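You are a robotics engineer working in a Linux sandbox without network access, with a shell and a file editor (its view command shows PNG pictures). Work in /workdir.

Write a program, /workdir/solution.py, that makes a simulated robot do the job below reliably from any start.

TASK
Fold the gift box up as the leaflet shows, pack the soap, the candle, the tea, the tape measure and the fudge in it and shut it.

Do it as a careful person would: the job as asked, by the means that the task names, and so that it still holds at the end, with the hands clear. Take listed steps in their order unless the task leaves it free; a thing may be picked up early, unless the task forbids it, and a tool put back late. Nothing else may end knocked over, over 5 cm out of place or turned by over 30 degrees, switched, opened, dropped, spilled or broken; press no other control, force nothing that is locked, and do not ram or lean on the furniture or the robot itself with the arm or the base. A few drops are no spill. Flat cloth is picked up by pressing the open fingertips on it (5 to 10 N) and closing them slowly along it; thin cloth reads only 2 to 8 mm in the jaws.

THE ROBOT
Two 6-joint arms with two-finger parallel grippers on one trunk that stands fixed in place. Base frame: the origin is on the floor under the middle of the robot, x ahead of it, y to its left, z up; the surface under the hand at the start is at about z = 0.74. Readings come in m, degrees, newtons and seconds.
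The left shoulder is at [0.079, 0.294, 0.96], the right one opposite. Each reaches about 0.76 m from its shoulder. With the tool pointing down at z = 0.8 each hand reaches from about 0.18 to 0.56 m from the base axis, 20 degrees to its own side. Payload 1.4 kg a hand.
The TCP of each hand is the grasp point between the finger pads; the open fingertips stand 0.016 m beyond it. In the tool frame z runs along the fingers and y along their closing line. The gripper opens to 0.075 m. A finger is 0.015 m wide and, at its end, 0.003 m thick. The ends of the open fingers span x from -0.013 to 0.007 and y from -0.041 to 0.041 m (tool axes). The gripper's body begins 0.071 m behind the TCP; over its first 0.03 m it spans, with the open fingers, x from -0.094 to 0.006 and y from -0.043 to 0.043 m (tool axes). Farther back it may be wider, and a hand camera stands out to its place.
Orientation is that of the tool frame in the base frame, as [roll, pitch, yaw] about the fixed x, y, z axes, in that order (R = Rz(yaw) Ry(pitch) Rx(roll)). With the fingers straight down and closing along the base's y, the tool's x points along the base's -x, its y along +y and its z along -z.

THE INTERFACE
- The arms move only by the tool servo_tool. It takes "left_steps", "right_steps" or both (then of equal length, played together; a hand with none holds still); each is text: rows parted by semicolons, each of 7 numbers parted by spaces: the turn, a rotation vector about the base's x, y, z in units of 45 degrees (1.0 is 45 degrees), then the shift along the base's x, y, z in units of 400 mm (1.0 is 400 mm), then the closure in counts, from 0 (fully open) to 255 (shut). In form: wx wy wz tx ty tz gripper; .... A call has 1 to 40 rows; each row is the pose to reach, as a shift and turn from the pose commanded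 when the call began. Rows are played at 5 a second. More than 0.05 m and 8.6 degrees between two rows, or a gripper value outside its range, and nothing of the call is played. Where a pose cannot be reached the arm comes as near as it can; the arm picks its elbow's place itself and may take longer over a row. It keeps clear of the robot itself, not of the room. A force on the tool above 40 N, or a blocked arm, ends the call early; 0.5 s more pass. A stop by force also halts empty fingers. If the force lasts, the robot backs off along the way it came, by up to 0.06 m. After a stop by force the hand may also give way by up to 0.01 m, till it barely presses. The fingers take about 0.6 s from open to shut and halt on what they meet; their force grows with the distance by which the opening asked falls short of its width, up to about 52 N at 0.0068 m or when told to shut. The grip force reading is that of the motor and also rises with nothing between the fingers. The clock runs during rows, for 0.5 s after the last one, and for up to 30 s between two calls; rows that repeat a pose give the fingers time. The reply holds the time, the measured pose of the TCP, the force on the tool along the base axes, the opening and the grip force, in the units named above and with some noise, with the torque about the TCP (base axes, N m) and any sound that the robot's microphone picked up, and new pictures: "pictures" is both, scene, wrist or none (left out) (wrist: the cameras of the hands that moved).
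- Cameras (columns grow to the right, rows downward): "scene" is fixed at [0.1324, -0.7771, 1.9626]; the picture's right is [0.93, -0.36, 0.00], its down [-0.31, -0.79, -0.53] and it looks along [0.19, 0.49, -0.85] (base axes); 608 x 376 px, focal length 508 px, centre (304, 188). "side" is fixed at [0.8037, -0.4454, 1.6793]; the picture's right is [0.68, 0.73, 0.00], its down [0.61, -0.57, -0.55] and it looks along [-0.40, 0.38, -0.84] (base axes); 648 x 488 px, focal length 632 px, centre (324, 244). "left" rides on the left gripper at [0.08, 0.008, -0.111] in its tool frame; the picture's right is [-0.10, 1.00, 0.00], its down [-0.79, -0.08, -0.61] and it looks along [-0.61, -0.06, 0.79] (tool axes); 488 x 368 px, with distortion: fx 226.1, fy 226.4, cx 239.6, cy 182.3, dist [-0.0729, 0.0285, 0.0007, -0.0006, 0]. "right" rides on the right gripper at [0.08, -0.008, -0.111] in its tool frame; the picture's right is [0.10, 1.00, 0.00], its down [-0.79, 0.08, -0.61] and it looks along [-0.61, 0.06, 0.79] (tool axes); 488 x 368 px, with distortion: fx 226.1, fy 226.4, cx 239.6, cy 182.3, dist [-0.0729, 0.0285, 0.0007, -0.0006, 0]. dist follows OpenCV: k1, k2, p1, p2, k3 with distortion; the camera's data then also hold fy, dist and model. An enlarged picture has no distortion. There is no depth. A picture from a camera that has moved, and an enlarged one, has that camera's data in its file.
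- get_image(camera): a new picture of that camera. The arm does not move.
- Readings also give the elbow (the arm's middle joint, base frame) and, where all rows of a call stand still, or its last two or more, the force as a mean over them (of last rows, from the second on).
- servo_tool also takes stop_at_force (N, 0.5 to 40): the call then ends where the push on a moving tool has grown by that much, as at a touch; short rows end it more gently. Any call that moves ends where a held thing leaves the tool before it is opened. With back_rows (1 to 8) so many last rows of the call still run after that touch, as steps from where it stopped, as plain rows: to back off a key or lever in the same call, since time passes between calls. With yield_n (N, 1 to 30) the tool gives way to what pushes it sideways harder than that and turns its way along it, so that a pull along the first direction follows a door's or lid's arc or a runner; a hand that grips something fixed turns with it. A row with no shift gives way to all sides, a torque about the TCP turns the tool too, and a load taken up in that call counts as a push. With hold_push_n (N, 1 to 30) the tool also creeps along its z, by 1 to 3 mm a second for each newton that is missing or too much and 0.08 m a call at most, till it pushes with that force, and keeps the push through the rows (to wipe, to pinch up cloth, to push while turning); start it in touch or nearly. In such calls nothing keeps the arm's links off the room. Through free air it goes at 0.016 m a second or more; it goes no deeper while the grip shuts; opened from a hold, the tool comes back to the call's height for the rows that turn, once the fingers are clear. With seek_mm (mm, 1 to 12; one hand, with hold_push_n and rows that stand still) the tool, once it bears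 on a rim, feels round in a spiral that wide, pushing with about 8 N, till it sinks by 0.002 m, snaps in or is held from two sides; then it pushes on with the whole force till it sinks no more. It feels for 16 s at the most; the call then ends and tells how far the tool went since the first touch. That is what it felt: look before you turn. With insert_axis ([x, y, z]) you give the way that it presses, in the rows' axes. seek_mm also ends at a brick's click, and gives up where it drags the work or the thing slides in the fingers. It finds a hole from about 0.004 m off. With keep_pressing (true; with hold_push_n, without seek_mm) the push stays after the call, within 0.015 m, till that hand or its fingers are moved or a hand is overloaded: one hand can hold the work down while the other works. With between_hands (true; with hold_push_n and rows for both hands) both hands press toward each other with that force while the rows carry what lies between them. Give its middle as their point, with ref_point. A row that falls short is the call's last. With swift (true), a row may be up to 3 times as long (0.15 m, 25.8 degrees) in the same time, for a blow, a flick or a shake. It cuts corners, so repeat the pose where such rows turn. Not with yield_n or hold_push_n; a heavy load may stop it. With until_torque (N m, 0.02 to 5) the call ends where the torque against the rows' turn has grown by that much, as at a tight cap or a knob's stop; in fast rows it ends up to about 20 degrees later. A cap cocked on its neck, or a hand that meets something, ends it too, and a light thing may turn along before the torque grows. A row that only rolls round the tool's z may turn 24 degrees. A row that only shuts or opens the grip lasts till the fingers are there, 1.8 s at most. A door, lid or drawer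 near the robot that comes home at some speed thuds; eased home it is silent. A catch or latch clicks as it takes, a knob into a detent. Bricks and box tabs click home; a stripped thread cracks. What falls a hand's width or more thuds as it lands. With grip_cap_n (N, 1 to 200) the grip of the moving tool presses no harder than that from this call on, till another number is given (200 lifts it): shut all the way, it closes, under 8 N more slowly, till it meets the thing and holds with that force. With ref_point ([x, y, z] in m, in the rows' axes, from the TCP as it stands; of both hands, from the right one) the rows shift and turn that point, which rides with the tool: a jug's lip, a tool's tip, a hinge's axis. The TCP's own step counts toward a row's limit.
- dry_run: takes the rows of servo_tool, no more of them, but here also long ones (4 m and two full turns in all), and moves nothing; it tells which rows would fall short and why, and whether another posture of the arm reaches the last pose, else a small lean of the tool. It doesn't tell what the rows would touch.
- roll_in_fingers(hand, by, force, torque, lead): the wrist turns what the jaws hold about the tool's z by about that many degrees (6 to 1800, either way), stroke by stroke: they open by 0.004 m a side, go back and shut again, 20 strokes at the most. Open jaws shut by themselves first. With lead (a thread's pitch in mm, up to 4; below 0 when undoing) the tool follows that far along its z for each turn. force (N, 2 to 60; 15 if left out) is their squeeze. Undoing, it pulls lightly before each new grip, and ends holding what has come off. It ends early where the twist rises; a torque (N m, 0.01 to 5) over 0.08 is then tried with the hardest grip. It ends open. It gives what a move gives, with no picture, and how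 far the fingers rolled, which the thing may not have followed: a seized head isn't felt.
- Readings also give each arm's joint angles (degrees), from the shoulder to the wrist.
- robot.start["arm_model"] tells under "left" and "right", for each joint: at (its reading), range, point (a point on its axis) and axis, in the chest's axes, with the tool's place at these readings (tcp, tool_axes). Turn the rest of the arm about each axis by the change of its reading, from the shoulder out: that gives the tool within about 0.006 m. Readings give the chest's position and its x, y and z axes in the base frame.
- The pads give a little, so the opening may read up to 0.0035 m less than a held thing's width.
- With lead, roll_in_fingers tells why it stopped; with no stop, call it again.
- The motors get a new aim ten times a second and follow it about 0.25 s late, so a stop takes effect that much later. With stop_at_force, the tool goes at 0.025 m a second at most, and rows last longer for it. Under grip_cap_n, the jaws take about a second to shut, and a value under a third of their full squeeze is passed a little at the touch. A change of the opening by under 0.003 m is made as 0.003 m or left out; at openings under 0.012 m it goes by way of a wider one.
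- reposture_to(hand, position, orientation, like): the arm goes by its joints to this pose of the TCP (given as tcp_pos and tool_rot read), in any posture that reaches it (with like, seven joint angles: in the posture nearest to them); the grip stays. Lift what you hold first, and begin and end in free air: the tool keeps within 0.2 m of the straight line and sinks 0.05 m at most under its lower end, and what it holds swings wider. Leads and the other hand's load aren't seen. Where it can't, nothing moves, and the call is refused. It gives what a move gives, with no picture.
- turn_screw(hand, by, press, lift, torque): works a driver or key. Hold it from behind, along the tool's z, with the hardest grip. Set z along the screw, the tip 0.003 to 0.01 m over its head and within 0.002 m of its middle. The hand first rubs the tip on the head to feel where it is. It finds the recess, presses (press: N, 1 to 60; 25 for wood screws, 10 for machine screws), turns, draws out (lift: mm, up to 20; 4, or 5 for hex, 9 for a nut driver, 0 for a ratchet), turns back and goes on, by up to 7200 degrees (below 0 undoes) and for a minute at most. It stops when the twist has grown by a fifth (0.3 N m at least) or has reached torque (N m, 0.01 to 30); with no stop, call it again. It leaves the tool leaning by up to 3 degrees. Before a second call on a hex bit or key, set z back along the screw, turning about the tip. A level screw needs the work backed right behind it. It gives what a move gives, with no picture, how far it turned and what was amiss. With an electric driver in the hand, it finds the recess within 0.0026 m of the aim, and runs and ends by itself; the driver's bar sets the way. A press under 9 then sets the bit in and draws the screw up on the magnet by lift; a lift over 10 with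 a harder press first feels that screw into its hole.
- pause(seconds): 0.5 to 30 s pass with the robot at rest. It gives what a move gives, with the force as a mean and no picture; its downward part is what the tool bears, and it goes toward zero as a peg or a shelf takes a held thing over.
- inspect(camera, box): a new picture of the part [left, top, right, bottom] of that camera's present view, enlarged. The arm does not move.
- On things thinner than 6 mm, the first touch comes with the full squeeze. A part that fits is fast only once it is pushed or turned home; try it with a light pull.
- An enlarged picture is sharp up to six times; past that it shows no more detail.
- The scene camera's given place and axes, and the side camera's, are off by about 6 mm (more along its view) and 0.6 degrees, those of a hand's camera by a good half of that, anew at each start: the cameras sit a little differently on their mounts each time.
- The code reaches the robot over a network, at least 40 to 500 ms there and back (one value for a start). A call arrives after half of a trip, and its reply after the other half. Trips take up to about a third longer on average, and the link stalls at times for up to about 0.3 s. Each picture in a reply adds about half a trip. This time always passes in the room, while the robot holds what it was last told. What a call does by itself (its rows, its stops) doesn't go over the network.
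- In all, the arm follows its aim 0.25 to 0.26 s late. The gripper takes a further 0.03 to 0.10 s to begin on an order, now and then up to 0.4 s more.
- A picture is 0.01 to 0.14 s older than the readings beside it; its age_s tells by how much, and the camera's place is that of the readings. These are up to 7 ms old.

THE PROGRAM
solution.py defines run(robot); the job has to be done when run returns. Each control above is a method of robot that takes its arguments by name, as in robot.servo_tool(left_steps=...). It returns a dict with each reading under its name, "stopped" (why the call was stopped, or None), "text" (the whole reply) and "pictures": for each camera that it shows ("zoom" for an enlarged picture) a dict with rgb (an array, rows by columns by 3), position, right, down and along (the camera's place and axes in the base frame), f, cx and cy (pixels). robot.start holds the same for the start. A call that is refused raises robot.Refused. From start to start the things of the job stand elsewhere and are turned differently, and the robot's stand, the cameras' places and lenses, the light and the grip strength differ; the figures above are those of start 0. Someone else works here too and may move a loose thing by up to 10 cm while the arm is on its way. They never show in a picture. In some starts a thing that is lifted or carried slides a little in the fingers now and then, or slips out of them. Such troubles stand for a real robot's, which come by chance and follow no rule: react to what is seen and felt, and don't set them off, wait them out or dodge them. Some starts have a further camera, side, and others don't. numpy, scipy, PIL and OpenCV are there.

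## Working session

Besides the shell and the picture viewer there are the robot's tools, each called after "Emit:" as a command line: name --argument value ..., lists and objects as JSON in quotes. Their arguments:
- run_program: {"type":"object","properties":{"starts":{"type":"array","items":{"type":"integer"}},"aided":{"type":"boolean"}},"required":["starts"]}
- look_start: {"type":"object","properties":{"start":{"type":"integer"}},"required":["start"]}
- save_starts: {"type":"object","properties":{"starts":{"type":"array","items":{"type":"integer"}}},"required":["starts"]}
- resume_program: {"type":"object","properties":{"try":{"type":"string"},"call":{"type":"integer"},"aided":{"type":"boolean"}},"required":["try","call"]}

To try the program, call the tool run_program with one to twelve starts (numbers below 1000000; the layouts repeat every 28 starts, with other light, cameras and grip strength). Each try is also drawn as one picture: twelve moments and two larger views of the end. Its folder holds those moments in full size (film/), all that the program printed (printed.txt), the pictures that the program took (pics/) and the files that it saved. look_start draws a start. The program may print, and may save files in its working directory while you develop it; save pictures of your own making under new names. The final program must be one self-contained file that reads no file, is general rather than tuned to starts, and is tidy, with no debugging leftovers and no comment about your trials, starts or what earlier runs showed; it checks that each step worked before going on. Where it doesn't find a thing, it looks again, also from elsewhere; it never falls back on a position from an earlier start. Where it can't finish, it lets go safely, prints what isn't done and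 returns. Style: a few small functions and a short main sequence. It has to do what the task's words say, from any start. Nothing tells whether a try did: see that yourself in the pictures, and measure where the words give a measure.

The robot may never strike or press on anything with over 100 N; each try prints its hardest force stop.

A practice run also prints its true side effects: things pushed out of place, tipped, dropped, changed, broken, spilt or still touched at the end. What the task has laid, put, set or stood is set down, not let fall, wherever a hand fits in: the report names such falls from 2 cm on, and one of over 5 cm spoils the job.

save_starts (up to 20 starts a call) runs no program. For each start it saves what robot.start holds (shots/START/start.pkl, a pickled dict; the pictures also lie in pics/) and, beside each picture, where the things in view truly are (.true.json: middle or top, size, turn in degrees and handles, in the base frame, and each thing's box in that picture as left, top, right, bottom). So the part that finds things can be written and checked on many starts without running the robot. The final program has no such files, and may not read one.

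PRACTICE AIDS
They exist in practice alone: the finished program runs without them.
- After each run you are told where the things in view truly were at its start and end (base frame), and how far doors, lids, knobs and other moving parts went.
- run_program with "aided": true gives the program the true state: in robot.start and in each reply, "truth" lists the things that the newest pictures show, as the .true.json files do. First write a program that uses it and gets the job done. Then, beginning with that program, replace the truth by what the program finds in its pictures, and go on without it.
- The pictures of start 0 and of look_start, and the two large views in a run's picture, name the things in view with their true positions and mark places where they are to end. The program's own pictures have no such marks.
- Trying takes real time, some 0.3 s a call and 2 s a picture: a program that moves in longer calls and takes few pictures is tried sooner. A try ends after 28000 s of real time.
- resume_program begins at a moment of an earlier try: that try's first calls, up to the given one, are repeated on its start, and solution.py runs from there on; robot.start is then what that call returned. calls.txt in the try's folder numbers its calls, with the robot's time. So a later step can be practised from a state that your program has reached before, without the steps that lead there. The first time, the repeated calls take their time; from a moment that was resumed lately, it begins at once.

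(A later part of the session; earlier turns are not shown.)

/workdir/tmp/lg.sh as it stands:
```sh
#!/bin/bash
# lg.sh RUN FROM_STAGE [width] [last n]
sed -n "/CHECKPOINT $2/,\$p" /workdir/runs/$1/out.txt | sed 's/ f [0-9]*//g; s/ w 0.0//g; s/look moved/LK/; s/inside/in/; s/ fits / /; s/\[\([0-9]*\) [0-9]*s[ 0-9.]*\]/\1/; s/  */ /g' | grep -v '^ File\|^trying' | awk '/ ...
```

```bash
cd /workdir; cat dev/pack.py dev/things.py; for s in 4 6 7; do echo == $s; tmp/lg.sh runs/084_start$s sides 190 26; done
```

```text
# ---------------------------------------------------------------- moving the things

LOW_HOLD = .008


def grips(name, slants, skews=(0,), shifts=(0,)):
    """Fingertip poses in a thing's frame, across its narrow side, and how much each is worth less."""
    turn, slant, skew, back = (a.ravel() for a in np.meshgrid(np.arange(0, 360, THINGS[name].alike), slants, skews, shifts))
    G = spin('z', turn) @ shift(-back, 0, LOW_HOLD + abs(slant) * 1e-4) @ spin('z', skew) @ spin('y', -slant) @ DOWN
    return G, abs(slant) * .1 + abs(skew) * .2 + back * 200


def free_of_others(job, name, T, width):
    """Whether the fingers, open so wide, miss the other things."""
    P = apply(T, [(x, y * (width / 2 + .004), 0) for x in (-.015, .006) for y in (1, -1)])
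    free = np.ones(T.shape[:-2], bool)
    for other, place in job.things.items():
        if other != name:
            free &= (abs(apply(inv(place), P)[..., :2]) > np.array([THINGS[other].length, THINGS[other].width]) / 2 + .002).any(-1).all(-1)
    return free


def picking(job, name, hand, G):
    T = job.things[name] @ G
    return np.min([ease(job, hand, P, WIDE) for P in (T, T @ shift(z=-.08), shift(z=.06) @ T)], 0) - 10 * ~free_of_others(job, name, T, .07)


def plan_carry(job, name, places, worth, G, cost):
    """The best score, hand, grip and place to take a thing to."""
    found = []
    for hand in SIDE:
        pick = picking(job, name, hand, G)
        for k in np.flatnonzero(pick > 1):
            put = np.minimum(ease(job, hand, places @ G[k], .06), ease(job, hand, shift(z=.06) @ places @ G[k], .06))
            score = np.where(put > 3, np.minimum(np.minimum(put, pick[k]), 12) - cost[k] + worth, -99)
            found.append((score.max(), hand, G[k], places[score.argmax()]))
    return max(found, key=lambda f: f[0], default=(-99, None, None, None))


def reach_for(job, name, hand, G):
    """Bring the open hand over a thing and look. True if it lies about where the grip was planned for."""
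    before = job.things[name]
    rest(job, OTHER[hand])
    travel(job, hand, before @ G @ shift(z=-.08), WIDE)
    return look_for(job, name, hand) and (apart(before, job.things[name]) < (.012, .17)).all()


def carry(job, name, hand, G, place, height):
    """Take a thing to a place, with the fingertips so high on the way. True if it was set down there."""
    thing, arm, done = THINGS[name], job.arms[hand], False
    if not reach_for(job, name, hand, G):
        return False
    T = shift(z=floor_under(job, job.things[name])) @ job.things[name] @ G
    with contextlib.suppress(Slipped):
        job.move(hand, T @ shift(z=-.045), T, step=.012, hold=1)
        job.grip(hand, 0, 7, grip_cap_n=thing.squeeze)
        note(job, 'picked ' + name)
        if abs(job.opening(hand) - thing.width) < .01:
            x, _, z = (inv(T) @ arm.tip())[:3, 3]
            job.move(hand, shift(z=height) @ T, step=.015)
            T = place @ G @ shift(x, 0, z)
            travel(job, hand, shift(z=height) @ T, height=height)
            job.move(hand, shift(z=.026) @ T, step=.012)
            job.settle(hand); note(job, 'above')
            job.move(hand, T, step=.006, hold=1); note(job, 'down')
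            job.things[name], done = planar(*place[:2, 3], heading(place)), True
    job.grip(hand, max(job.opening(hand), thing.width - .002) + .008, 4, grip_cap_n=200)
    out = arm.goal @ shift(z=-.025)
    job.move(hand, out, shift(z=max(0, .09 - out[2, 3])) @ out, step=.012)
    look_for(job, name, hand)
    return done


def draw_nearer(job, name):
    """Pull a thing that no grip reaches toward the robot, with one fingertip on the far part of its top, lest it tip."""
    thing, centre = THINGS[name], job.things[name][:3, 3]
    hand = min(SIDE, key=lambda hand: norm(SHOULDER[hand] - centre))
    way = np.degrees(np.arctan2(*(centre - SHOULDER[hand])[1::-1]))
    pulls = apply(spin('z', way + np.arange(-45, 46, 15)), (-.08, 0, 0))
    others = np.vstack([apply(job.box, rim(job.angles))] + [apply(T, THINGS[other].outline()) for other, T in job.things.items() if other != name])
    gaps = norm((centre + pulls)[:, None] - others).min(-1) - thing.radius
    pull = pulls[np.argmax(gaps.clip(max=.01) - .5 * norm(centre + pulls - SHOULDER[hand]))]
    beyond, lean, roll = (a.ravel() for a in np.meshgrid(np.linspace(-.004, thing.width / 2 - .008, 4), np.arange(30, 63, 2), np.arange(-100, 101, 10)))
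    T = pose(centre + (0, 0, HEIGHT) - np.outer(beyond, pull / norm(pull))) @ spin('z', way) @ spin('y', -lean) @ spin('z', roll) @ DOWN
    T, lean, beyond, roll = (a[abs(T[:, 2, 1]) < .64] for a in (T @ shift(y=.015 * np.sign(T[:, 2, 1])), lean, beyond, roll))  # else the finger's slippery back touches, not its pad
    bare = copy.copy(job)
    bare.things = {other: place for other, place in job.things.items() if other != name}
    score = np.min([ease(bare, hand, pose(d) @ T) for d in (np.zeros(3), pull, (0, 0, .04))], 0)
    k = np.argmax(score.clip(max=4) - .05 * lean + 100 * beyond + RANDOM.uniform(0, job.mishaps, len(T))); T = T[k]
    log('draw', name, 'score %.1f' % score[k], I_(pull * 1000), beyond[k], lean[k], roll[k])
    if score.max() < 0:
        raise Trouble('the %s is out of reach' % name)
    if reach_for(job, name, hand, inv(job.things[name]) @ shift(z=.02) @ T):
        T = pose(job.things[name][:3, 3] - centre) @ T
        job.move(hand, shift(z=.03) @ T, shift(z=.01) @ T, step=.012, width=.03, hold=1)
        job.settle(hand)
        job.press(hand, T, down(4)); note(job, 'on top')
        job.move(hand, pose(pull) @ T, step=.006, push=down(4) + np.r_[25 * pull, 0, 0, 0]); note(job, 'drawn')
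        job.things[name] = pose(pull) @ job.things[name]
        job.move(hand, shift(z=.04) @ job.arms[hand].goal, shift(z=.04) @ job.arms[hand].goal @ shift(z=-.04), step=.012)
        job.grip(hand, WIDE, 1)
        look_for(job, name, hand)
        job.mishaps = (job.mishaps + 1) * int(norm(job.things[name][:3, 3] - centre) < .015)


def parking(job, name):
    """Places at the table's ends, and what each is worth."""
    x, y, turn = (a.ravel() for a in np.meshgrid(job.edge + np.arange(.06, .34, .015), [.44, .47, .5, .53, .56], np.arange(-60, 300, 30)))
    y = y * np.sign(job.things[name][1, 3])
    P = planar(x, y, turn)
    free = (off_leaflet(job, P[:, :3, 3]) > .1) & (y > job.ends[0] + .06) & (y < job.ends[1] - .06) & (np.hypot(x - .06, abs(y) - .3) < .53)
    free &= norm(P[:, None, :3, 3] - apply(job.box, rim(job.angles))).min(-1) > .06
    for other, place in job.things.items():
        if other != name:
            free &= norm(P[:, :2, 3] - place[:2, 3]) > .092
    way = np.degrees(np.arctan2(abs(y) - .3, x - .06)) * np.sign(y)
    return P[free], (60 * (abs(y) - .53) - 30 * (x - job.edge) - .05 * abs(wrap(turn - way, 180)))[free]


def clear_table(job):
    """Put the things at the table's ends, where they are in easy reach and out of the blank's way."""
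    left = [name for name in THINGS if abs(job.things[name][1, 3]) < .485
            or max(picking(job, name, hand, grips(name, (0, 8, 16))[0]).max() for hand in SIDE) < 8]
    for _ in range(16):
        if not left:
            return look_at_box(job, job.front)
        left.sort(key=lambda name: -abs(job.things[name][1, 3]))
        for name in left:
            score, hand, G, place = plan_carry(job, name, *parking(job, name), *grips(name, (-10, 0, 10, 20, 30, 40, 48), (-25, 0, 25), (0, .012)))
            if score > -50:
                log('park', name, hand, '%.1f' % score, I_(place[:2, 3] * 1000))
                if carry(job, name, hand, G, place, .045):
                    left.remove(name)
                break
        else:
            draw_nearer(job, left[0])
    raise Trouble('the things cannot be cleared away')


def packed(job, name):
    """Whether a thing lies in the box, clear of where the lid's wings and flap go."""
    P = apply(inv(job.box) @ job.things[name], THINGS[name].outline())
    return (abs(P[:, 0]) < .078).all() and (abs(P[:, 1] - .005) < .084).all()


def placings(job, name):
    """The ways to put a thing in its slot, held so that it can also be picked up."""
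    x, y, turn, lean = THINGS[name].slot
    slot = shift(x, y, CARD) @ spin('z', turn) @ shift(z=.001 * (lean != 0) + LOW_HOLD) @ spin('x', lean) @ shift(z=-LOW_HOLD)
    ways = []
    for hand, slant in itertools.product(SIDE, (-8, 0, 8, 16, 24)):
        G, cost = grips(name, [slant])
        pick = picking(job, name, hand, G)
        for flip in (0, 180) * int(pick.max() > 3):
            T = slot @ spin('z', flip) @ G[0]
            ways.append(Way(hand, np.array([T, shift(z=.07) @ T]), .06, cost[0] + max(0, 10 - pick.max()), grip=G[pick.argmax()]))
    return ways


def pack(job, name):
    for _ in range(5):
        way, = arrange(job, lambda: [placings(job, name)], lambda: [placings(job, other) for other in THINGS if not packed(job, other)])
        carry(job, name, way.hand, way.grip, way.poses(job.box)[0] @ inv(way.grip), .072)
        look_at_box(job, way.hand)
        T = inv(job.box) @ job.things[name]; log('placed', name, I_(T[:2, 3] * 1000), '%.0f' % heading(T), 'slot', THINGS[name].slot, packed(job, name))
        if (abs(T[:2, 3]) < .08).all():
            return
    raise Trouble('the %s is not in the box' % name)


def pack_all(job):
    for name in THINGS:
        pack(job, name)


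# ---------------------------------------------------------------- the things to pack

HEIGHT = .02


class Thing:
    """Size, corner radii, turn of symmetry, the top's colour against the wood's, grip force, and the place in the box with the hand's lean there."""

    def __init__(self, length, width, corners, alike, colour, squeeze, slot, border=0., bright=0.):
        self.length, self.width, self.corners, self.alike = length, width, np.broadcast_to(corners, 4), alike
        self.colour, self.squeeze, self.slot, self.border, self.bright = colour, squeeze, slot, border, bright
        self.radius = norm(self.outline()).max()

    def outline(self, grown=0., z=0.):
        """Evenly spaced points round the thing, so far outside it."""
        arcs = [shift(x * (self.length / 2 - r), y * (self.width / 2 - r)) @ spin('z', 90 * k + np.arange(0, 91, 30)) @ shift(r)
                for k, ((x, y), r) in enumerate(zip(((1, 1), (-1, 1), (-1, -1), (1, -1)), self.corners))]
        P = np.concatenate(arcs + arcs[:1])[:17, :2, 3]
        run = np.r_[0, np.cumsum(norm(np.diff(P, axis=0)))]
        return vec(*(np.interp(np.linspace(0, run[-1], 32, endpoint=False), run, c) * (1 + 2 * grown / size) for c, size in zip(P.T, (self.length, self.width))), z)


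THINGS = {'tape measure': Thing(.05, .048, (.02, .01, .004, .012), 90, (.04, -.85, .1, .5), 14, (.048, .003, 0, 0)),
          'candle': Thing(.054, .054, .027, 15, (-.15, .26, .09, .075), 14, (.007, .051, 90, 0), border=.004, bright=.95),
          'fudge': Thing(.072, .036, .001, 180, (.7, .22, .45, .25), 6, (.036, -.051, 0, -7)),
          'tea': Thing(.066, .048, .001, 180, (-.15, .14, .085, .07), 10, (-.04, -.045, 0, -7), bright=.85),
          'soap': Thing(.07, .045, .001, 180, (-.04, .55, .13, .18), 12, (-.049, .02, 90, 7), bright=.6)}
== 4

== 6

== 7
sed: can't read /workdir/runs/runs/084_start4/out.txt: No such file or directory
sed: can't read /workdir/runs/runs/084_start6/out.txt: No such file or directory
sed: can't read /workdir/runs/runs/084_start7/out.txt: No such file or directory
```

```bash
cd /workdir; ls -d runs/084*| tr '\n' ' '; for s in 4 6 7; do echo == $s; tmp/lg.sh 084_start$s sides 180 24; done; echo == 2; tmp/lg.sh 084_start2 sides 150 300 | head -48
```

```text
runs/084_start0 runs/084_start1 runs/084_start10 runs/084_start12 runs/084_start2 runs/084_start3 runs/084_start33 runs/084_start4 runs/084_start6 runs/084_start7 runs/084_start8 runs/084_start9 == 4
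CHECKPOINT sides 336
spot [0.399 0.111] 172 score 11.0 (here -99.0)
lead 11/11 by left 88,50,30
 ;339 led RS=87.5 | l 53,2,29 d 1,-1,-2 F -1,3,-1 w 2.0
342 LK 3,-0,0 425/10 err 0,1,0.0
 ;343 pin at [(-0.03, 0.17, 0)]: [2.205 0.055]  ;349 holds RFE flip 1 | l 96,-130,24 d -1,0,-1 F 1,-1,-0 w 29.2 | r -25,164,7 d 5,-6,4 F 1,-3,19 w 59.6 ;350 top RFE=160.5 RS=90.3 |
354 LK -0,1,-0 387/12 err -0,1,-0.1 RFE=89.7(-90.9)! RS=87.9(-1.5)
 ;357 holds LFE flip -1 | l -96,-131,24 d 1,-0,-1 F -2,1,0 w 2.5 | r -25,164,7 d 5,-6,4 F 1,-2,20 w 59.6 ;358 top LFE=145.0 LS=87.9 | l -60,-53,25 d 12,-7,0 F -0,-1,1 w 5.4 | r -26
362 LK 3,2,1 347/1 err 0,2,-0.3 LFE=82.7(-1.8) RFE=89.6(-3.9)
spot [ 0.38 -0.084] -132 score 12.0 (here -99.0)
lead 11/11 by left 88,0,30
 ;367 led LS=87.0 RS=86.7 | l 41,266,28 d -0,0,-2 F 2,-4,0 w 2.0
370 LK 0,-2,-0 506/5 err 2,-3,0.0 LFE=82.6(-5.2)
 ;371 pin at [(0, 0.17, 0)]: [3.867 0.055]  ;378 holds LFE flip 1 LFE=77.5 | l -42,-94,24 d 1,4,-1 F -1,-1,1 w 2.3 | r -1,169,7 d -1,-1,4 F 1,-1,19 w 59.8 ;379 top BW=-1.6 LFE=159.
383 LK -0,4,-0 425/14 err 2,1,0.0 LFE=91.8(-93.7)! RFE=89.6(-3.4)
 ;387 pin at [(-0.03, -0.116, 0)]: [-21.499 -0.013]  ;393 holds RBE flip 1 BW=-0.0 LFE=133.1 LS=89.8 | l -27,-117,6 d 3,-1,3 F 1,0,21 w 60.0 | r 97,129,26 d -2,-1,1 F 1,-1,2 w 28.8
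TROUBLE a move fell short

== 6
CHECKPOINT sides 307
 ;307 pin at [(-0.03, 0.116, 0)]: [-20.373 -0.01 ]  ;313 holds RFE flip 1 LBE=-4.8 RFE=-13.2 RS=90.6 | l 96,-131,25 d 0,-0,-0 F 3,1,1 w 2.4 | r -28,116,4 d 2,-0,1 F -0,-0,19 w 59.8
TROUBLE a move fell short

== 7
lead 11/11 by left 90,50,30
 ;440 led BW=-1.0 LID=-0.2 RS=82.1 | l 47,78,28 d -5,-1,-3 F 3,1,-1 w 2.1
443 LK -4,4,-1 403/24 err -2,-2,0.5
 ;443 pin at [(0.03, 0.17, 0)]: [-11.472 0.043] BW=-0.0 ;449 holds LFE flip 1 | l 27,175,5 d -3,5,2 F 0,-2,24 w 60.1 | r -95,-128,27 d 2,3,2 F -1,-1,0 w 26.3 ;450 top BW=-1.6 LFE=1
454 LK 3,2,0 323/5 err -0,0,0.5 LFE=89.4(-3.6)
spot [0.365 0.09 ] -16 score 12.0 (here -99.0)
lead 11/11 by left 90,50,30
 ;460 led BW=-0.4 LID=-0.0 LS=87.6 RS=81.3 | l 109,9,26 d -1,4,-4 F -2,2,-0 w 2.1
463 LK -5,-4,0 384/2 err -2,-2,0.6 RFE=91.3(-3.3)
 ;464 pin at [(0.03, -0.17, 0)]: [-15.481 0.004]  ;470 holds RBE flip -1 | l 87,133,22 d -4,1,-3 F 3,-1,-1 w 29.4 | r 27,-169,6 d -3,1,3 F 1,0,19 w 60.1 ;471 top FW=-1.1 IW=0.7 RBE
475 LK -1,-1,1 315/0 err -0,-3,0.8 RBE=83.3(-1.1) RS=84.0(-2.2) LFE=89.3(-5.6)
spot [ 0.361 -0.078] 32 score 8.7 (here -99.0)
lead 11/11 by left 91,50,30
 ;480 led FW=0.1 RS=79.8 | l 65,-56,28 d -5,2,-2 F 3,-1,-0 w 2.1
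483 LK -1,4,-0 308/3 err 0,-1,0.1 LFE=89.3(-4.4)
 ;484 pin at [(0, -0.17, 0)]: [4.024 0.058]  ;490 holds RBE flip 1 | l 43,97,22 d -0,4,-3 F 0,-3,-1 w 28.6 | r 0,-166,6 d 0,4,3 F -1,-0,18 w 60.1 ;491 top FW=-2.4 RBE=161.7 RS=88.9
501 LK 0,-1,0 234/2 err 0,-2,0.3
spot [ 0.349 -0.028] -32 score 12.0 (here -99.0)
lead 11/11 by right 89,50,30
 ;505 led FW=0.1 RBE=92.8 RS=84.6 | r 99,-12,29 d -2,1,-1 F 2,0,-1 w 2.1
508 LK -4,-1,0 343/21 err -3,-1,0.7 RFE=91.2(-3.5) LFE=89.2(-5.5)
 ;508 pin at [(0.03, -0.116, 0)]: [-22.287 -0.006]  ;514 holds LBE flip 1 IW=-0.1 WT=0.3 | l -96,133,24 d 2,3,-1 F -2,-0,1 w 2.3 | r 30,-117,6 d -0,-1,3 F 2,-0,19 w 59.8 ; NOTE 515
TROUBLE a move fell short

== 2
CHECKPOINT sides 335
spot [0.429 0.136] 172 score 11.7 (here -99.0)
lead 11/11 by left 89,50,30
 ;340 led RS=84.6 | l 194,-44,30 d 3,3,-1 F -2,-1,-2 w 2.1
343 LK 4,1,-1 316/1 err -0,1,0.0 RFE=-13.5(+5.5) FW=0.7(-3.3)
 ;344 pin at [(-0.03, 0.17, 0)]: [2.234 0.051]  ;350 holds RFE flip 1 RFE=-11.3 | l 91,-133,26 d -2,-1,1 F 2,-1,-0 w 17.0 | r -25,168,5 d 5,-2,2 F 2,-
355 LK -1,-1,0 273/22 err -1,-0,0.4 RFE=89.4(-2.9) RS=87.6(-1.4) RBE=-13.7(+21.4)!
 ;358 holds LFE flip -1 BW=-0.9 | l -90,-133,25 d 1,-1,-0 F -1,2,0 w 2.5 | r -23,168,6 d 5,-3,3 F 3,0,19 w 59.7 ;359 top LFE=148.0 LS=88.3 | l -62,-51
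363 LK -0,0,1 197/27 err -3,-0,0.8 LFE=82.9(-0.6) LBE=-6.9(+4.0) FW=0.6(-3.9) LS=84.9(+3.9) RFE=89.4(-5.4)
spot [0.387 0.035] -124 score 12.0 (here -99.0)
lead 11/11 by left 88,50,30
 ;368 led RS=86.7 | l 20,205,29 d -1,-2,-1 F 2,-3,0 w 2.1
371 LK -1,1,-0 447/7 err 1,-1,0.3 LS=84.8(-3.0) FW=0.6(-4.0) LFE=82.8(-3.3)
 ;372 pin at [(0.03, 0.17, 0)]: [3.722 0.068]  ;378 holds LFE flip 1 BW=-0.1 | l -39,-93,25 d 4,3,-0 F 0,-2,0 w 17.0 | r 30,168,7 d 0,-2,4 F 1,-1,21 w
383 LK -0,3,-0 359/64 err 1,2,0.1 LFE=91.5(-94.7)! FW=0.4(-3.8) LS=84.9(-1.4)
spot [ 0.403 -0.09 ] -164 score 12.0 (here -99.0)
lead 11/11 by right 88,50,30
 ;389 led BW=-0.2 RS=88.0 | r 195,60,30 d 0,-2,-0 F -2,0,-0 w 2.1
392 LK 2,-3,1 349/3 err -2,-1,0.3 RBE=-13.7(-3.9) FW=0.4(-4.1) LFE=91.4(-3.3)
 ;393 pin at [(-0.03, -0.17, 0)]: [-0.33 0.044]  ;399 holds RBE flip 1 | l -25,-165,5 d 5,5,2 F 2,2,19 w 60.0 | r 96,130,27 d -4,0,2 F 1,-1,-1 w 17.2 
405 LK 2,0,0 239/0 err -1,-1,0.3 IW=-0.1(+4.2)! RBE=92.1(-0.8) RS=87.8(+1.0)
 ;408 holds LBE flip -1 | l -27,-165,5 d 6,5,2 F 0,2,19 w 60.0 | r -92,133,25 d -0,1,-0 F -1,0,-1 w 17.4 ;409 top FW=-0.7 LBE=149.8 LS=87.5 | l -27,-1
413 LK 4,-2,-1 209/0 err -1,-1,-0.1 LBE=84.0(-0.9) LS=85.1(-1.6)
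spot [ 0.471 -0.015] 124 score 9.2 (here -99.0)
lead 11/11 by left 87,50,30
 ;417 led FW=0.1 RS=88.7 | l -18,-114,31 d 1,1,0 F 2,-2,1 w 2.1
420 LK -0,3,0 270/10 err -1,1,-0.1 RBE=92.0(+4.8) RFE=89.2(-3.3)
 ;420 pin at [(0.03, -0.116, 0)]: [-18.6 0.021] RS=87.9 ;426 holds LBE flip 1 LBE=86.4 | l 28,-115,6 d -2,1,3 F -1,-2,19 w 60.1 | r -43,90,21 d 0,-1,-
431 LK 1,-2,0 232/22 err -0,-1,-0.1 RFE=89.1(-3.1) LBE=93.1(-88.4)! LS=85.1(-0.1) RBE=91.9(+4.9)
CHECKPOINT ears 434
spot [0.445 0.007] 156 score 12.0 (here -99.0)
lead 11/11 by left 88,50,30
 ;437 led RS=85.8 | l 82,97,29 d 0,0,-1 F -1,-1,-1 w 2.1
440 LK 1,3,-0 348/2 err -1,1,0.3 RBE=91.9(+4.1) RFE=89.1(-3.7) LFE=91.3(-3.6)
 ;444 pressed IW in 12 to 41 lean 30 | l -2,-165,4 d -2,1,3 F 0,0,26 w 74.9 ;445 closed | l -2,-163,4 d -2,3,3 F 2,-2,27 w 67.5 ;446 top IW=24.3 LFE=8
450 LK -4,3,2 264/3 err -0,1,0.2 IW=3.9(+1.1) LFE=87.2(-0.9)
 ;451 pin at [(0, 0.025, 0)]: [-3.22 0.028]  ;457 lifted FW=86.7 IW=14.0 LS=85.0 WT=7.2 | r 2,23,7 d 2,-2,4 F -1,2,22 ;458 let go FW=43.4 IW=9.4 WT=2.
475 LK -1,0,-0 216/3 err -2,1,0.2 IW=89.5(+3.0)! FW=89.6(+3.0) RBE=91.8(+4.8) LS=88.6(-0.0)
 ; NOTE 481 heard: click, click ;481 seated IW=88.8 WT=90.3 | l 5,-90,53 d 5,-3,1 F 0,0,29
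484 LK 1,0,0 274/1 err -0,1,0.2 IW=89.6(+2.9) RBE=91.8(+4.2)
CHECKPOINT front 484
 ; skid 6,1 ;493 pressed LLW in 15 to 44 lean 29 LID=0.1 | r -102,243,4 d 2,1,2 F 4,1,26 w 74.6 ;494 closed | r -100,244,4 d 4,2,2 F 2,1,26 w 57.8 ;49
499 LK 1,-6,-1 298/5 err -1,-1,-0.0 LLW=15.6(+3.2) RBE=91.7(+3.7)
 ; skid 5,2 ;507 pressed LLW in 29 to 85 lean 38 | r -90,246,5 d 1,4,1 F 0,-1,26 w 74.8 ;508 closed LLW=16.4 | r -87,245,5 d 0,3,1 F -1,-0,18 w 67.8 ;
513 LK 7,-2,-1 269/4 err -1,-1,0.0 LLW=35.3(+0.3) RBE=91.6(+4.0)
 ; skid 5,2 ;521 pressed LLW in 34 to 120 lean 30 | r -86,242,5 d -0,-0,0 F -1,1,27 w 73.9 ;522 closed LLW=43.3 | r -81,242,5 d 1,-0,0 F 0,1,20 w 62.0
527 LK 0,-0,-0 286/6 err -1,-1,0.0 LLW=62.6(-1.5) RBE=91.6(+3.6)
 ; skid 7,2 ;535 pressed LLW in 46 to 166 lean 26 | r -73,244,5 d 0,2,0 F 1,-0,25 w 74.2 ;536 closed LLW=67.2 | r -67,244,5 d 2,2,-0 F 0,0,18 w 61.6 ;
```

```bash
cd /workdir; for s in 2 12; do echo == $s; awk '/CHECKPOINT ears/{f=1} /CHECKPOINT front/{f=0} f' runs/084_start$s/out.txt | cut -c1-175 | sed 's/| [lr] [-0-9]*,2[0-9],[0-9] d.*//' | head -48; done
```

```text
== 2
CHECKPOINT ears 434
spot [0.445 0.007] 156 score 12.0 (here -99.0)
lead 11/11 by left 88,50,30
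[437 1068s] led RS=85.8 | l 82,97,29 d 0,0,-1 F -1,-1,-1 w 2.1 f 50
[440 1070s 0.8] look moved 1,3,-0 fits 348/2 err -1,1,0.3 RBE=91.9(+4.1) RFE=89.1(-3.7) LFE=91.3(-3.6)
[444 1081s] pressed IW inside 12 to 41 lean 30  | l -2,-165,4 d -2,1,3 F 0,0,26 w 74.9 f 0
[445 1088s] closed  | l -2,-163,4 d -2,3,3 F 2,-2,27 w 67.5 f 15
[446 1092s] top IW=24.3 LFE=83.8 LS=86.7 WT=13.2 | l -4,-165,23 d -4,-9,3 F 1,-6,20 w 50.8 f 4
[450 1096s 0.4] look moved -4,3,2 fits 264/3 err -0,1,0.2 IW=3.9(+1.1) LFE=87.2(-0.9)
[451 1101s] pin at [(0, 0.025, 0)]: [-3.22   0.028] 
[457 1126s] lifted FW=86.7 IW=14.0 LS=85.0 WT=7.2 
[458 1128s] let go FW=43.4 IW=9.4 WT=2.5 
[460 1135s] rolled FW=91.1 IW=24.3 LFE=99.4 RFE=101.2 WT=63.8 | l 2,-80,46 d 2,13,-11 F -1,-0,4 w 65.9 f 1 
[461 1137s] rolling IW=34.4 RFE=98.7 | l 2,-81,40 d 2,14,-10 F -2,2,7 w 66.1 f 2 
[462 1138s] rolling FW=87.0 IW=39.7 LFE=89.4 RFE=89.4 RS=89.6 WT=89.7 | l 2,-89,26 d 2,2,-18 F -2,2,4 w 58.1 f 2 
[463 1140s] rolling FW=88.4 IW=49.1 WT=96.7 | l 4,-89,21 d 4,-5,-19 F -3,2,3 w 44.8 f 2 
[464 1142s] rolling IW=52.6 | l 7,-84,17 d 7,-3,-17 F 0,2,4 w 33.9 f 1 
[465 1144s] rolling IW=55.2 | l 9,-80,13 d 9,1,-15 F 1,1,2 w 30.4 f 1 
[466 1146s] rolling IW=61.9 | l 9,-82,11 d 9,-0,-13 F 3,-1,2 w 24.9 f 3 
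[467 1147s] rolling IW=63.0 | l 9,-82,11 d 9,2,-10 F -2,-1,5 w 24.2 f 11 
[468 1149s] rolling FW=90.0 IW=109.7 RS=88.6 WT=70.4 | l 9,-90,13 d 9,-2,-7 F 3,-4,-1 w 8.6 f 37 
[469 1151s] rolling IW=106.0 WT=74.3 | l 10,-89,6 d 10,-2,-11 F -2,-4,11 w 9.3 f 8 
[470 1153s] rolling IW=104.8 WT=75.5 | l 9,-89,6 d 9,-2,-7 F 1,-3,14 w 9.3 f 8 
[471 1154s] rolling IW=103.9 WT=76.4 | l 9,-89,6 d 9,-1,-3 F -1,-3,25 w 9.3 f 9 
[475 1160s 0.4] look moved -1,0,-0 fits 216/3 err -2,1,0.2 IW=89.5(+3.0)! FW=89.6(+3.0) RBE=91.8(+4.8) LS=88.6(-0.0)
  NOTE 481 heard: click, click
[481 1176s] seated IW=88.8 WT=90.3 | l 5,-90,53 d 5,-3,1 F 0,0,29 w 0.0 f 36
[484 1178s 0.4] look moved 1,0,0 fits 274/1 err -0,1,0.2 IW=89.6(+2.9) RBE=91.8(+4.2)
== 12
CHECKPOINT ears 492
[497 1195s] pressed IW inside 12 to 41 lean 30  | l 1,-164,3 d 1,2,2 F 0,-0,28 w 75.0 f 0
[498 1202s] closed  | l 0,-162,3 d 0,4,2 F -0,0,27 w 66.5 f 16
[499 1206s] top IW=24.7 WT=14.8 | l -1,-163,22 d -1,-6,2 F -0,-4,23 w 52.9 f 8
[503 1210s 0.4] look moved -3,5,1 fits 351/3 err -2,0,0.2 IW=4.2(+1.4) LBE=93.4(+3.8)
[504 1215s] pin at [(0, 0.025, 0)]: [-5.531  0.028] 
[511 1245s] lifted FW=88.1 IW=13.6 WT=7.9 
[512 1247s] let go FW=44.2 IW=9.1 WT=3.3 
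[514 1254s] rolled FW=90.7 IW=21.4 LFE=94.6 RFE=95.2 WT=68.3 | l 5,-83,45 d 5,10,-12 F -3,0,3 w 65.6 f 1 
[515 1256s] rolling FW=86.6 LFE=89.9 RFE=90.1 RS=88.6 WT=86.0 | l 5,-87,36 d 5,7,-14 F -2,2,4 w 65.8 f 1 
[516 1258s] rolling FW=87.7 IW=25.8 RS=89.9 WT=96.6 | l 5,-89,29 d 5,3,-15 F -2,2,5 w 57.6 f 2 
[517 1259s] rolling IW=39.2 | l 7,-87,26 d 7,-3,-14 F -3,2,3 w 44.0 f 2 
[518 1261s] rolling IW=42.9 WT=97.3 | l 8,-83,25 d 8,-3,-10 F -3,1,3 w 35.5 f 1 
[519 1263s] rolling FW=88.4 IW=47.5 | l 8,-81,22 d 8,-0,-6 F -2,-1,5 w 30.1 f 2 
[520 1264s] rolling IW=54.7 | l 8,-83,21 d 8,-1,-3 F -1,-2,4 w 26.0 f 2 
  NOTE 521 stopped in row 5 (left hand): the held thing left the tool; the commanded pose is now the measured one [-0.7, -0.2, 4.1] [-1.0, -0.3, 5.2]
[521 1266s] rolling IW=62.8 WT=96.4 | l 9,-85,20 d 0,0,0 F 0,1,4 w 20.9 f 8 
[522 1268s] rolling IW=69.0 WT=92.1 | l 8,-86,20 d 8,2,0 F 3,-5,4 w 19.4 f 36 
trying again: the front wall is not between the fingers
[526 1274s 0.6] look moved -2,-9,-0 fits 220/26 err -3,-8,-0.2 BOXWRONG IW=46.5(-37.1)! FW=50.3(+23.9)! RS=86.4(-0.6)
[527 1279s] pin at [(0, 0.025, 0)]: [0.808 0.038] IW=36.6 RFE=89.2
[532 1298s] rolled WT=56.4 | l 4,-120,55 d 4,1,-2 F -1,-0,0 w 59.7 f 0 
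[533 1300s] rolling FW=63.2 IW=45.6 LFE=96.3 RFE=100.5 RS=90.1 WT=71.4 | l 1,-97,38 d 1,4,4 F -0,-2,6 w 47.9 f 1 
  NOTE 534 stopped in row 5 (left hand): the held thing left the tool; the commanded pose is now the measured one [0.2, 0.2, 1.1] [0.4, -1.6, 6.7]
[534 1302s] rolling FW=67.1 IW=56.7 LFE=99.4 RFE=103.3 RS=91.4 WT=61.9 | l 1,-91,41 d 0,0,0 F -0,-0,1 w 39.3 f 5 
[535 1304s] rolling FW=71.2 IW=58.0 LFE=102.7 RFE=105.2 WT=60.4 | l -0,-88,44 d -0,-7,2 F -1,-6,6 w 38.1 f 10 
[536 1306s] rolling FW=73.7 IW=66.9 LFE=103.6 WT=51.9 | l 0,-88,46 d 0,-8,12 F -1,-4,13 w 38.1 f 11 
[537 1308s] rolling FW=75.4 IW=69.2 LFE=104.4 WT=49.5 | l 0,-87,46 d 0,-6,19 F 0,-4,13 w 38.1 f 10 
[538 1309s] rolling FW=77.2 IW=70.9 LFE=94.0 WT=47.7 | l 0,-86,46 d 0,-4,22 F 2,-5,14 w 38.1 f 10 | r 3,24,10 d 3,-1,7 F -0,4,23 w 0.0 f 43
[539 1311s] rolling FW=78.1 LFE=91.4 | l 0,-84,45 d 0,-1,24 F 5,-2,20 w 38.1 f 11 
[540 1312s] rolling FW=85.8 IW=114.5 RFE=105.9 WT=3.8 | l 0,-84,46 d 0,4,26 F 3,-5,13 w 30.4 f 33 
trying again: the front wall is not between the fingers
[544 1318s 0.4] look moved -3,-3,0 fits 269/3 err -3,-2,0.1 IW=46.4(+0.2) FW=50.3(-2.0) RFE=89.5(-1.6) LFE=88.1(+1.9) RS=86.4(-1.1)
[545 1323s] pin at [(0, 0.025, 0)]: [-0.994  0.034] IW=61.5
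[550 1336s] rolled WT=31.3 | l 5,-122,56 d 5,2,-1 F -0,0,0 w 59.2 f 0 
[551 1337s] rolling FW=63.5 IW=76.1 LFE=95.2 LS=89.9 RFE=98.8 WT=44.1 | l 2,-97,38 d 2,5,5 F -0,-1,4 w 47.4 f 2 
[552 1339s] rolling FW=68.4 IW=80.7 LFE=98.9 LS=91.4 RFE=102.9 WT=40.4 | l 1,-90,40 d 1,4,2 F -1,-4,1 w 37.1 f 5 
[553 1341s] rolling FW=80.5 IW=91.5 LFE=102.7 WT=29.3 | l 1,-81,40 d 1,0,-2 F -1,-3,4 w 37.1 f 13 
[554 1343s] rolling FW=82.0 IW=98.8 WT=22.4 | l 1,-80,42 d 1,0,7 F -1,-0,10 w 35.4 f 12 
[555 1344s] rolling FW=83.0 IW=99.9 WT=21.4 | l 2,-80,41 d 2,1,13 F 0,-3,11 w 35.2 f 11 
[556 1347s] rolling FW=85.1 IW=105.7 WT=15.9 | l 1,-80,42 d 1,2,17 F 2,-3,12 w 34.5 f 14 
[557 1348s] rolling  | l 1,-78,40 d 1,5,19 F 6,-1,17 w 34.3 f 14 
[558 1350s] rolling FW=88.9 IW=120.2 WT=1.9 | l 2,-79,39 d 2,9,20 F 1,-4,11 w 31.6 f 29 
trying again: the front wall is not between the fingers
[562 1355s 0.4] look moved 0,-1,-0 fits 251/3 err -3,-1,0.0 IW=46.4(+0.6) FW=50.6(-2.6) LFE=88.9(+0.9) RFE=88.5(-0.7) RBE=90.3(+3.4) LS=87.7(+1.9)
[563 1360s] pin at [(0, 0.025, 0)]: [-1.232  0.033] IW=68.2
[568 1373s] rolled WT=24.5 | l 6,-123,55 d 6,1,-1 F 0,0,0 w 60.2 f 0 
[569 1375s] rolling FW=64.4 IW=84.1 LFE=95.6 LS=90.6 RFE=98.4 WT=37.0 | l 2,-97,37 d 2,6,4 F 0,-1,7 w 45.6 f 1 
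```

```bash
cd /workdir; for d in runs/08[0-4]*; do n=$(awk '/CHECKPOINT survey/{f=1} /CHECKPOINT clear/{f=0} f' $d/out.txt | grep -c "picked"); m=$(awk '/CHECKPOINT survey/{f=1} /CHECKPOINT clear/{f=0} f' $d/out.txt | grep "NOTE" | cut -c1-110 | head -3 | tr '\n' ';'); [ $n -gt 0 ] && echo $d $n $m; done; tail -22 runs/084_start33/out.txt | cut -c1-170; cat tmp/sim.py tmp/simall.sh tmp/sum.sh tmp/lg.sh
```

```text
runs/084_start0 5
runs/084_start1 6
runs/084_start10 5
runs/084_start12 4
runs/084_start2 5
runs/084_start3 4
runs/084_start33 5 NOTE 166 stopped in row 9 (left hand): LIMIT at 40 N [-1.5, 0.0, 2.2] [-1.0, 0.1, 0.0];
runs/084_start4 5
runs/084_start6 5
runs/084_start7 6 NOTE 44 stopped in row 22 (left hand): the held thing left the tool; the commanded pose is now the measured ;
runs/084_start8 4
runs/084_start9 5
  sees 0.79
[134 292s] tea moved -15,-65,0 err -1,1,-2 z 750
draw tea score 7.3 -76,25,0 0.016 52 20
  sees 0.86
[137 296s] tea moved -1,1,0 err 1,-0,-1 z 750
[141 305s] on top  | l 131,402,32 d 8,3,8 F -1,0,6 w 29.8 f 0
[142 308s] drawn  | l 39,399,13 d -4,-2,-11 F 4,0,0 w 29.8 f 0
  sees 0.79
[146 312s] tea moved -17,-79,2 err 0,-1,0 z 750
draw tea score 3.9 -76,25,0 0.016 50 40
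  sees 0.91
[149 314s] tea moved -2,2,-1 err 2,-3,-1 z 750
[153 323s] on top  | l 130,400,33 d 5,-1,6 F -4,-1,6 w 29.8 f 0
[154 326s] drawn  | l 37,401,15 d -7,-2,-12 F 5,1,0 w 29.8 f 0
  sees 0.79
[158 330s] tea moved -17,-80,1 err 0,-0,0 z 750
draw tea score 8.4 -76,25,0 0.016 52 -40
  sees 0.91
[161 335s] tea moved 0,0,-0 err 0,-1,-0 z 750
[165 344s] on top  | l 127,426,35 d 7,0,7 F -0,0,4 w 29.4 f 0
  NOTE 166 stopped in row 9 (left hand): LIMIT at 40 N  [-1.5, 0.0, 2.2] [-1.0, 0.1, 0.0]
TROUBLE stopped in row 9 (left hand): the force on the tool passed its limit at 40 N (the readings are from after the stop); the commanded pose is now the measured one
"""Ideal-world planner test: python3 tmp/sim.py RUN [FROM] ; uses cp_survey of that run"""
exec(open('/workdir/tmp/vl.py').read())
import os; os.makedirs('/tmp/fk',exist_ok=True)
class R:
    def __init__(s): s.start=pickle.load(open('/workdir/shots/2/start.pkl','rb')); s.now=dict(s.start); s.t=0; s.calls=0; s.w=.06
    def servo_tool(s,**k):
        s.calls+=1; r=dict(s.now,text='',stopped=None)
        for h in SIDE:
            if h+'_steps' in k:
                T0=G.arms[h].sent; rows=np.array([x.split() for x in k[h+'_steps'].split(';')],float)
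                for i,x in enumerate(rows):
                    T=pose(T0[:3,3]+.4*x[3:6],Rotation.from_rotvec(x[:3]*np.pi/4).as_matrix()@T0[:3,:3]); q=ik(h,T)
                    if leeway(q)<-1: print('  !! leeway',h,round(leeway(q),1),np.degrees(q).round()); break
                q=np.degrees(G.arms[h].solve(G.arms[h].goal)); sd=SIDE[h]
                r[h+'_joint angles']=[-sd*q[0],q[1],0,q[2]+90,q[3]+90,sd*q[4]+90,sd*q[5]]
                r[h+'_grip_width']=max(s.w if k.get('grip_cap_n',99)<19 else .003,.075*(1-rows[-1,6]/255))
        r['time_s']+=.2*len(rows)+.8; s.now=r; return r
rng=np.random.default_rng(1)
def sim(run,frm='survey',upto=7,quiet=False):
    global G, look_at_box, look_for, grip_as_seen, note, reach_for
    r=R(); G=g=Job(r); restore(g,base64.b64encode(open(glob.glob('/workdir/runs/%s*/cp_%s.pkl'%(run,frm))[0],'rb').read()))
    for h,a in g.arms.items():
        q=np.degrees(a.q); sd=SIDE[h]; r.now[h+'_joint angles']=[-sd*q[0],q[1],0,q[2]+90,q[3]+90,sd*q[4]+90,sd*q[5]]
    if 1:
        V=load(run); g.sight.x[WOBBLE]=0; g.things={n:search_table(g,[mkview(d) for d in V[:7]],n) for n in THINGS}
    def look_at_box(job,hand,turned=(),slid=0):
        r.w=.06
        k=1 if slid>.01 else .35
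        job.box=job.box@shift(y=.06)@planar(*(rng.normal(size=3)*(.007*k,.007*k,3*k*k)))@shift(y=-.06)
        if job.angles['FW']>80: job.angles.update(WT=90,IW=90,FW=90)
    def look_for(job,name,hand): r.w=THINGS[name].width; return True
    note=lambda *a:0
    names=[n for n,_ in ALL]
    for n,f in ALL[names.index(frm)+1:upto]:
        t0=time.time()
        try: f(g)
        except Trouble as e: print('TROUBLE',n,e); return g
        print('== %s %.0fs cpu %.0f'%(n,r.now['time_s'],time.time()-t0))
    if upto>=7:
        try: arrange(g, lambda: [wall_holds(g), flap_lifts(g), lid_sweeps(g)])
        except Trouble as e: print('TROUBLE lid',e)
    return g
if __name__=='__main__': sim(*sys.argv[1:3])
#!/bin/bash
printf '%s\n' "$@" | OMP_NUM_THREADS=1 OPENBLAS_NUM_THREADS=1 xargs -P 2 -I{} sh -c 'python3 tmp/sim.py {} > /tmp/sim_{}.txt 2>&1'
for r in "$@"; do echo "$r $(grep -o 'edge [0-9.]*' runs/$r/out.txt | head -1): drags $(grep -c '^drag' /tmp/sim_$r.txt) leads $(grep -c '^lead' /tmp/sim_$r.txt) draws $(grep -c '^draw' /tmp/sim_$r.txt) leeway $(grep -c '!!' /tmp/sim_$r.txt) cpu $(grep '^==' /tmp/sim_$r.txt | awk '{s+=$5} END {print s}') $(grep '^==' /tmp/sim_$r.txt | tail -1) $(grep 'TROUBLE\|Error' /tmp/sim_$r.txt | head -1)"; done
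#!/bin/bash
for d in $(ls -d /workdir/runs/$1*); do f=$d/out.txt
echo "${d##*/}: $(grep CHECKPOINT $f | awk '{printf "%s@%s ", $2, $3}') stops $(grep -c 'LIMIT' $f) wrong $(grep -c 'BOXWRONG' $f)/$(grep -c '!' $f)/$(grep -c UNSURE $f) of $(grep -c 'look moved' $f) | $(grep 'TROUBLE\|Error' $f | tail -1 | cut -c1-90)"; done
#!/bin/bash
# lg.sh RUN FROM_STAGE [width] [last n]
sed -n "/CHECKPOINT $2/,\$p" /workdir/runs/$1/out.txt | sed 's/ f [0-9]*//g; s/ w 0.0//g; s/look moved/LK/; s/inside/in/; s/ fits / /; s/\[\([0-9]*\) [0-9]*s[ 0-9.]*\]/\1/; s/  */ /g' | grep -v '^ File\|^trying' | awk '/ LK |^spot|^drag|^lead|CHECK|TROUBLE/{if (l!="") print l; l=""; print; next} {l=l " ;" $0} END {print l}' | cut -c1-${3:-260} | tail -${4:-1000}
```

```bash
cd /workdir; awk '/CHECKPOINT survey/{f=1} f' runs/084_start33/out.txt | cut -c1-150 | grep -v "sees\|above\|down" | head -42; grep found runs/084_start33/out.txt; grep -B3 -A12 "left the tool" runs/084_start7/out.txt | cut -c1-150 | head -24;  tail -3 runs/084_start7/printed.txt | cut -c1-400
```

```text
CHECKPOINT survey 38
park fudge right 11.5 360,-560
[40 83s] fudge moved 2,-0,-0 err 1,-4,-0 z 750
[42 90s] picked fudge  | r 51,-351,4 d -2,1,-4 F -1,-0,3 w 35.8 f 7
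[51 104s] fudge moved -6,2,0 err -5,-4,-1 z 750
park tape measure right 9.1 450,-560
[53 110s] tape measure moved -2,0,-0 err 2,1,-1 z 749
[55 116s] picked tape measure  | r 3,-275,6 d -2,0,-2 F 1,0,2 w 47.4 f 14
[64 134s] tape measure moved -2,-2,-2 err -1,-5,-2 z 749
park candle left 11.5 360,560
[67 150s] candle moved -1,2,-0 err 2,1,-4 z 750
[69 159s] picked candle  | l -100,449,2 d 0,1,-6 F 0,0,2 w 0.0 f 45
[72 164s] candle moved -67,73,-0 err 1,-0,-2 z 750
park candle left 11.5 360,560
[74 177s] candle moved 2,-0,-0 err 3,0,-2 z 750
[76 183s] picked candle  | l -200,443,4 d -3,-1,-4 F 0,-0,4 w 52.2 f 15
[85 196s] candle moved -2,-0,0 err 4,2,-4 z 750
park soap left 7.7 465,560
[87 205s] soap moved 1,2,-2 err -1,2,-0 z 750
[89 211s] picked soap  | l -196,192,7 d -2,1,-2 F 0,2,3 w 44.8 f 13
[98 230s] soap moved -4,1,1 err 3,-0,-0 z 750
draw tea score 5.2 -76,25,0 0.002666666666666667 58 -40
[101 235s] tea moved 4,2,1 err -2,-0,-0 z 750
[105 243s] on top  | l 146,437,35 d 5,4,7 F -3,-1,5 w 29.8 f 0
[106 247s] drawn  | l 57,430,17 d -4,-5,-11 F 5,1,1 w 29.8 f 0
[110 250s] tea moved -19,-66,2 err -1,1,0 z 750
draw tea score 5.9 -76,25,0 0.016 58 40
[113 255s] tea moved -1,4,-1 err 1,-3,-1 z 750
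[117 264s] on top  | l 151,406,36 d 7,2,7 F -4,-2,5 w 30.1 f 0
[118 267s] drawn  | l 59,403,17 d -6,-4,-12 F 5,0,2 w 30.1 f 0
[122 271s] tea moved -18,-73,2 err 1,1,1 z 750
draw tea score 10.8 -76,25,0 0.016 58 -40
[125 276s] tea moved 1,1,-3 err -0,-1,-2 z 750
[129 284s] on top  | l 138,430,35 d 6,3,7 F -1,-0,4 w 30.1 f 0
[130 288s] drawn  | l 45,425,17 d -8,-3,-11 F 5,0,1 w 30.1 f 0
[134 292s] tea moved -15,-65,0 err -1,1,-2 z 750
draw tea score 7.3 -76,25,0 0.016 52 20
[137 296s] tea moved -1,1,0 err 1,-0,-1 z 750
[141 305s] on top  | l 131,402,32 d 8,3,8 F -1,0,6 w 29.8 f 0
[142 308s] drawn  | l 39,399,13 d -4,-2,-11 F 4,0,0 w 29.8 f 0
[146 312s] tea moved -17,-79,2 err 0,-1,0 z 750
draw tea score 3.9 -76,25,0 0.016 50 40
  found tape measure 442,-366 172 fit 0.93
  found candle 558,355 34 fit 0.84
  found fudge 468,-453 -72 fit 0.89
  found tea 775,257 84 fit 0.89
  found soap 389,140 -123 fit 0.91
  sees 0.99
[40 92s] soap moved 0,4,-1 err 4,2,0 z 750
[42 98s] picked soap  | l -112,343,5 d -1,0,-3 F -0,-0,4 w 44.7 f 13
  NOTE 44 stopped in row 22 (left hand): the held thing left the tool; the commanded pose is now the measured one [-1.3, -1.9, -0.3] [-1.1, 1.3, 0.0]
  sees 0.99
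[47 108s] soap moved -118,46,72 err 6,-3,0 z 750
park soap left 11.5 276,560
  sees 0.99
[49 110s] soap moved 1,-1,-0 err 5,-3,-0 z 750
[51 117s] picked soap  | l -203,430,6 d -1,-1,-2 F 0,0,4 w 44.7 f 14
[56 124s] above  | l -221,442,31 d -2,-4,-1 F 0,1,-1 w 44.7 f 14
[57 125s] down  | l -222,441,7 d -3,-4,1 F -0,-0,2 w 44.7 f 14
  sees 0.99
[60 129s] soap moved -6,1,0 err 5,-4,1 z 750
park tea left 5.8 366,560
  sees 0.89
```

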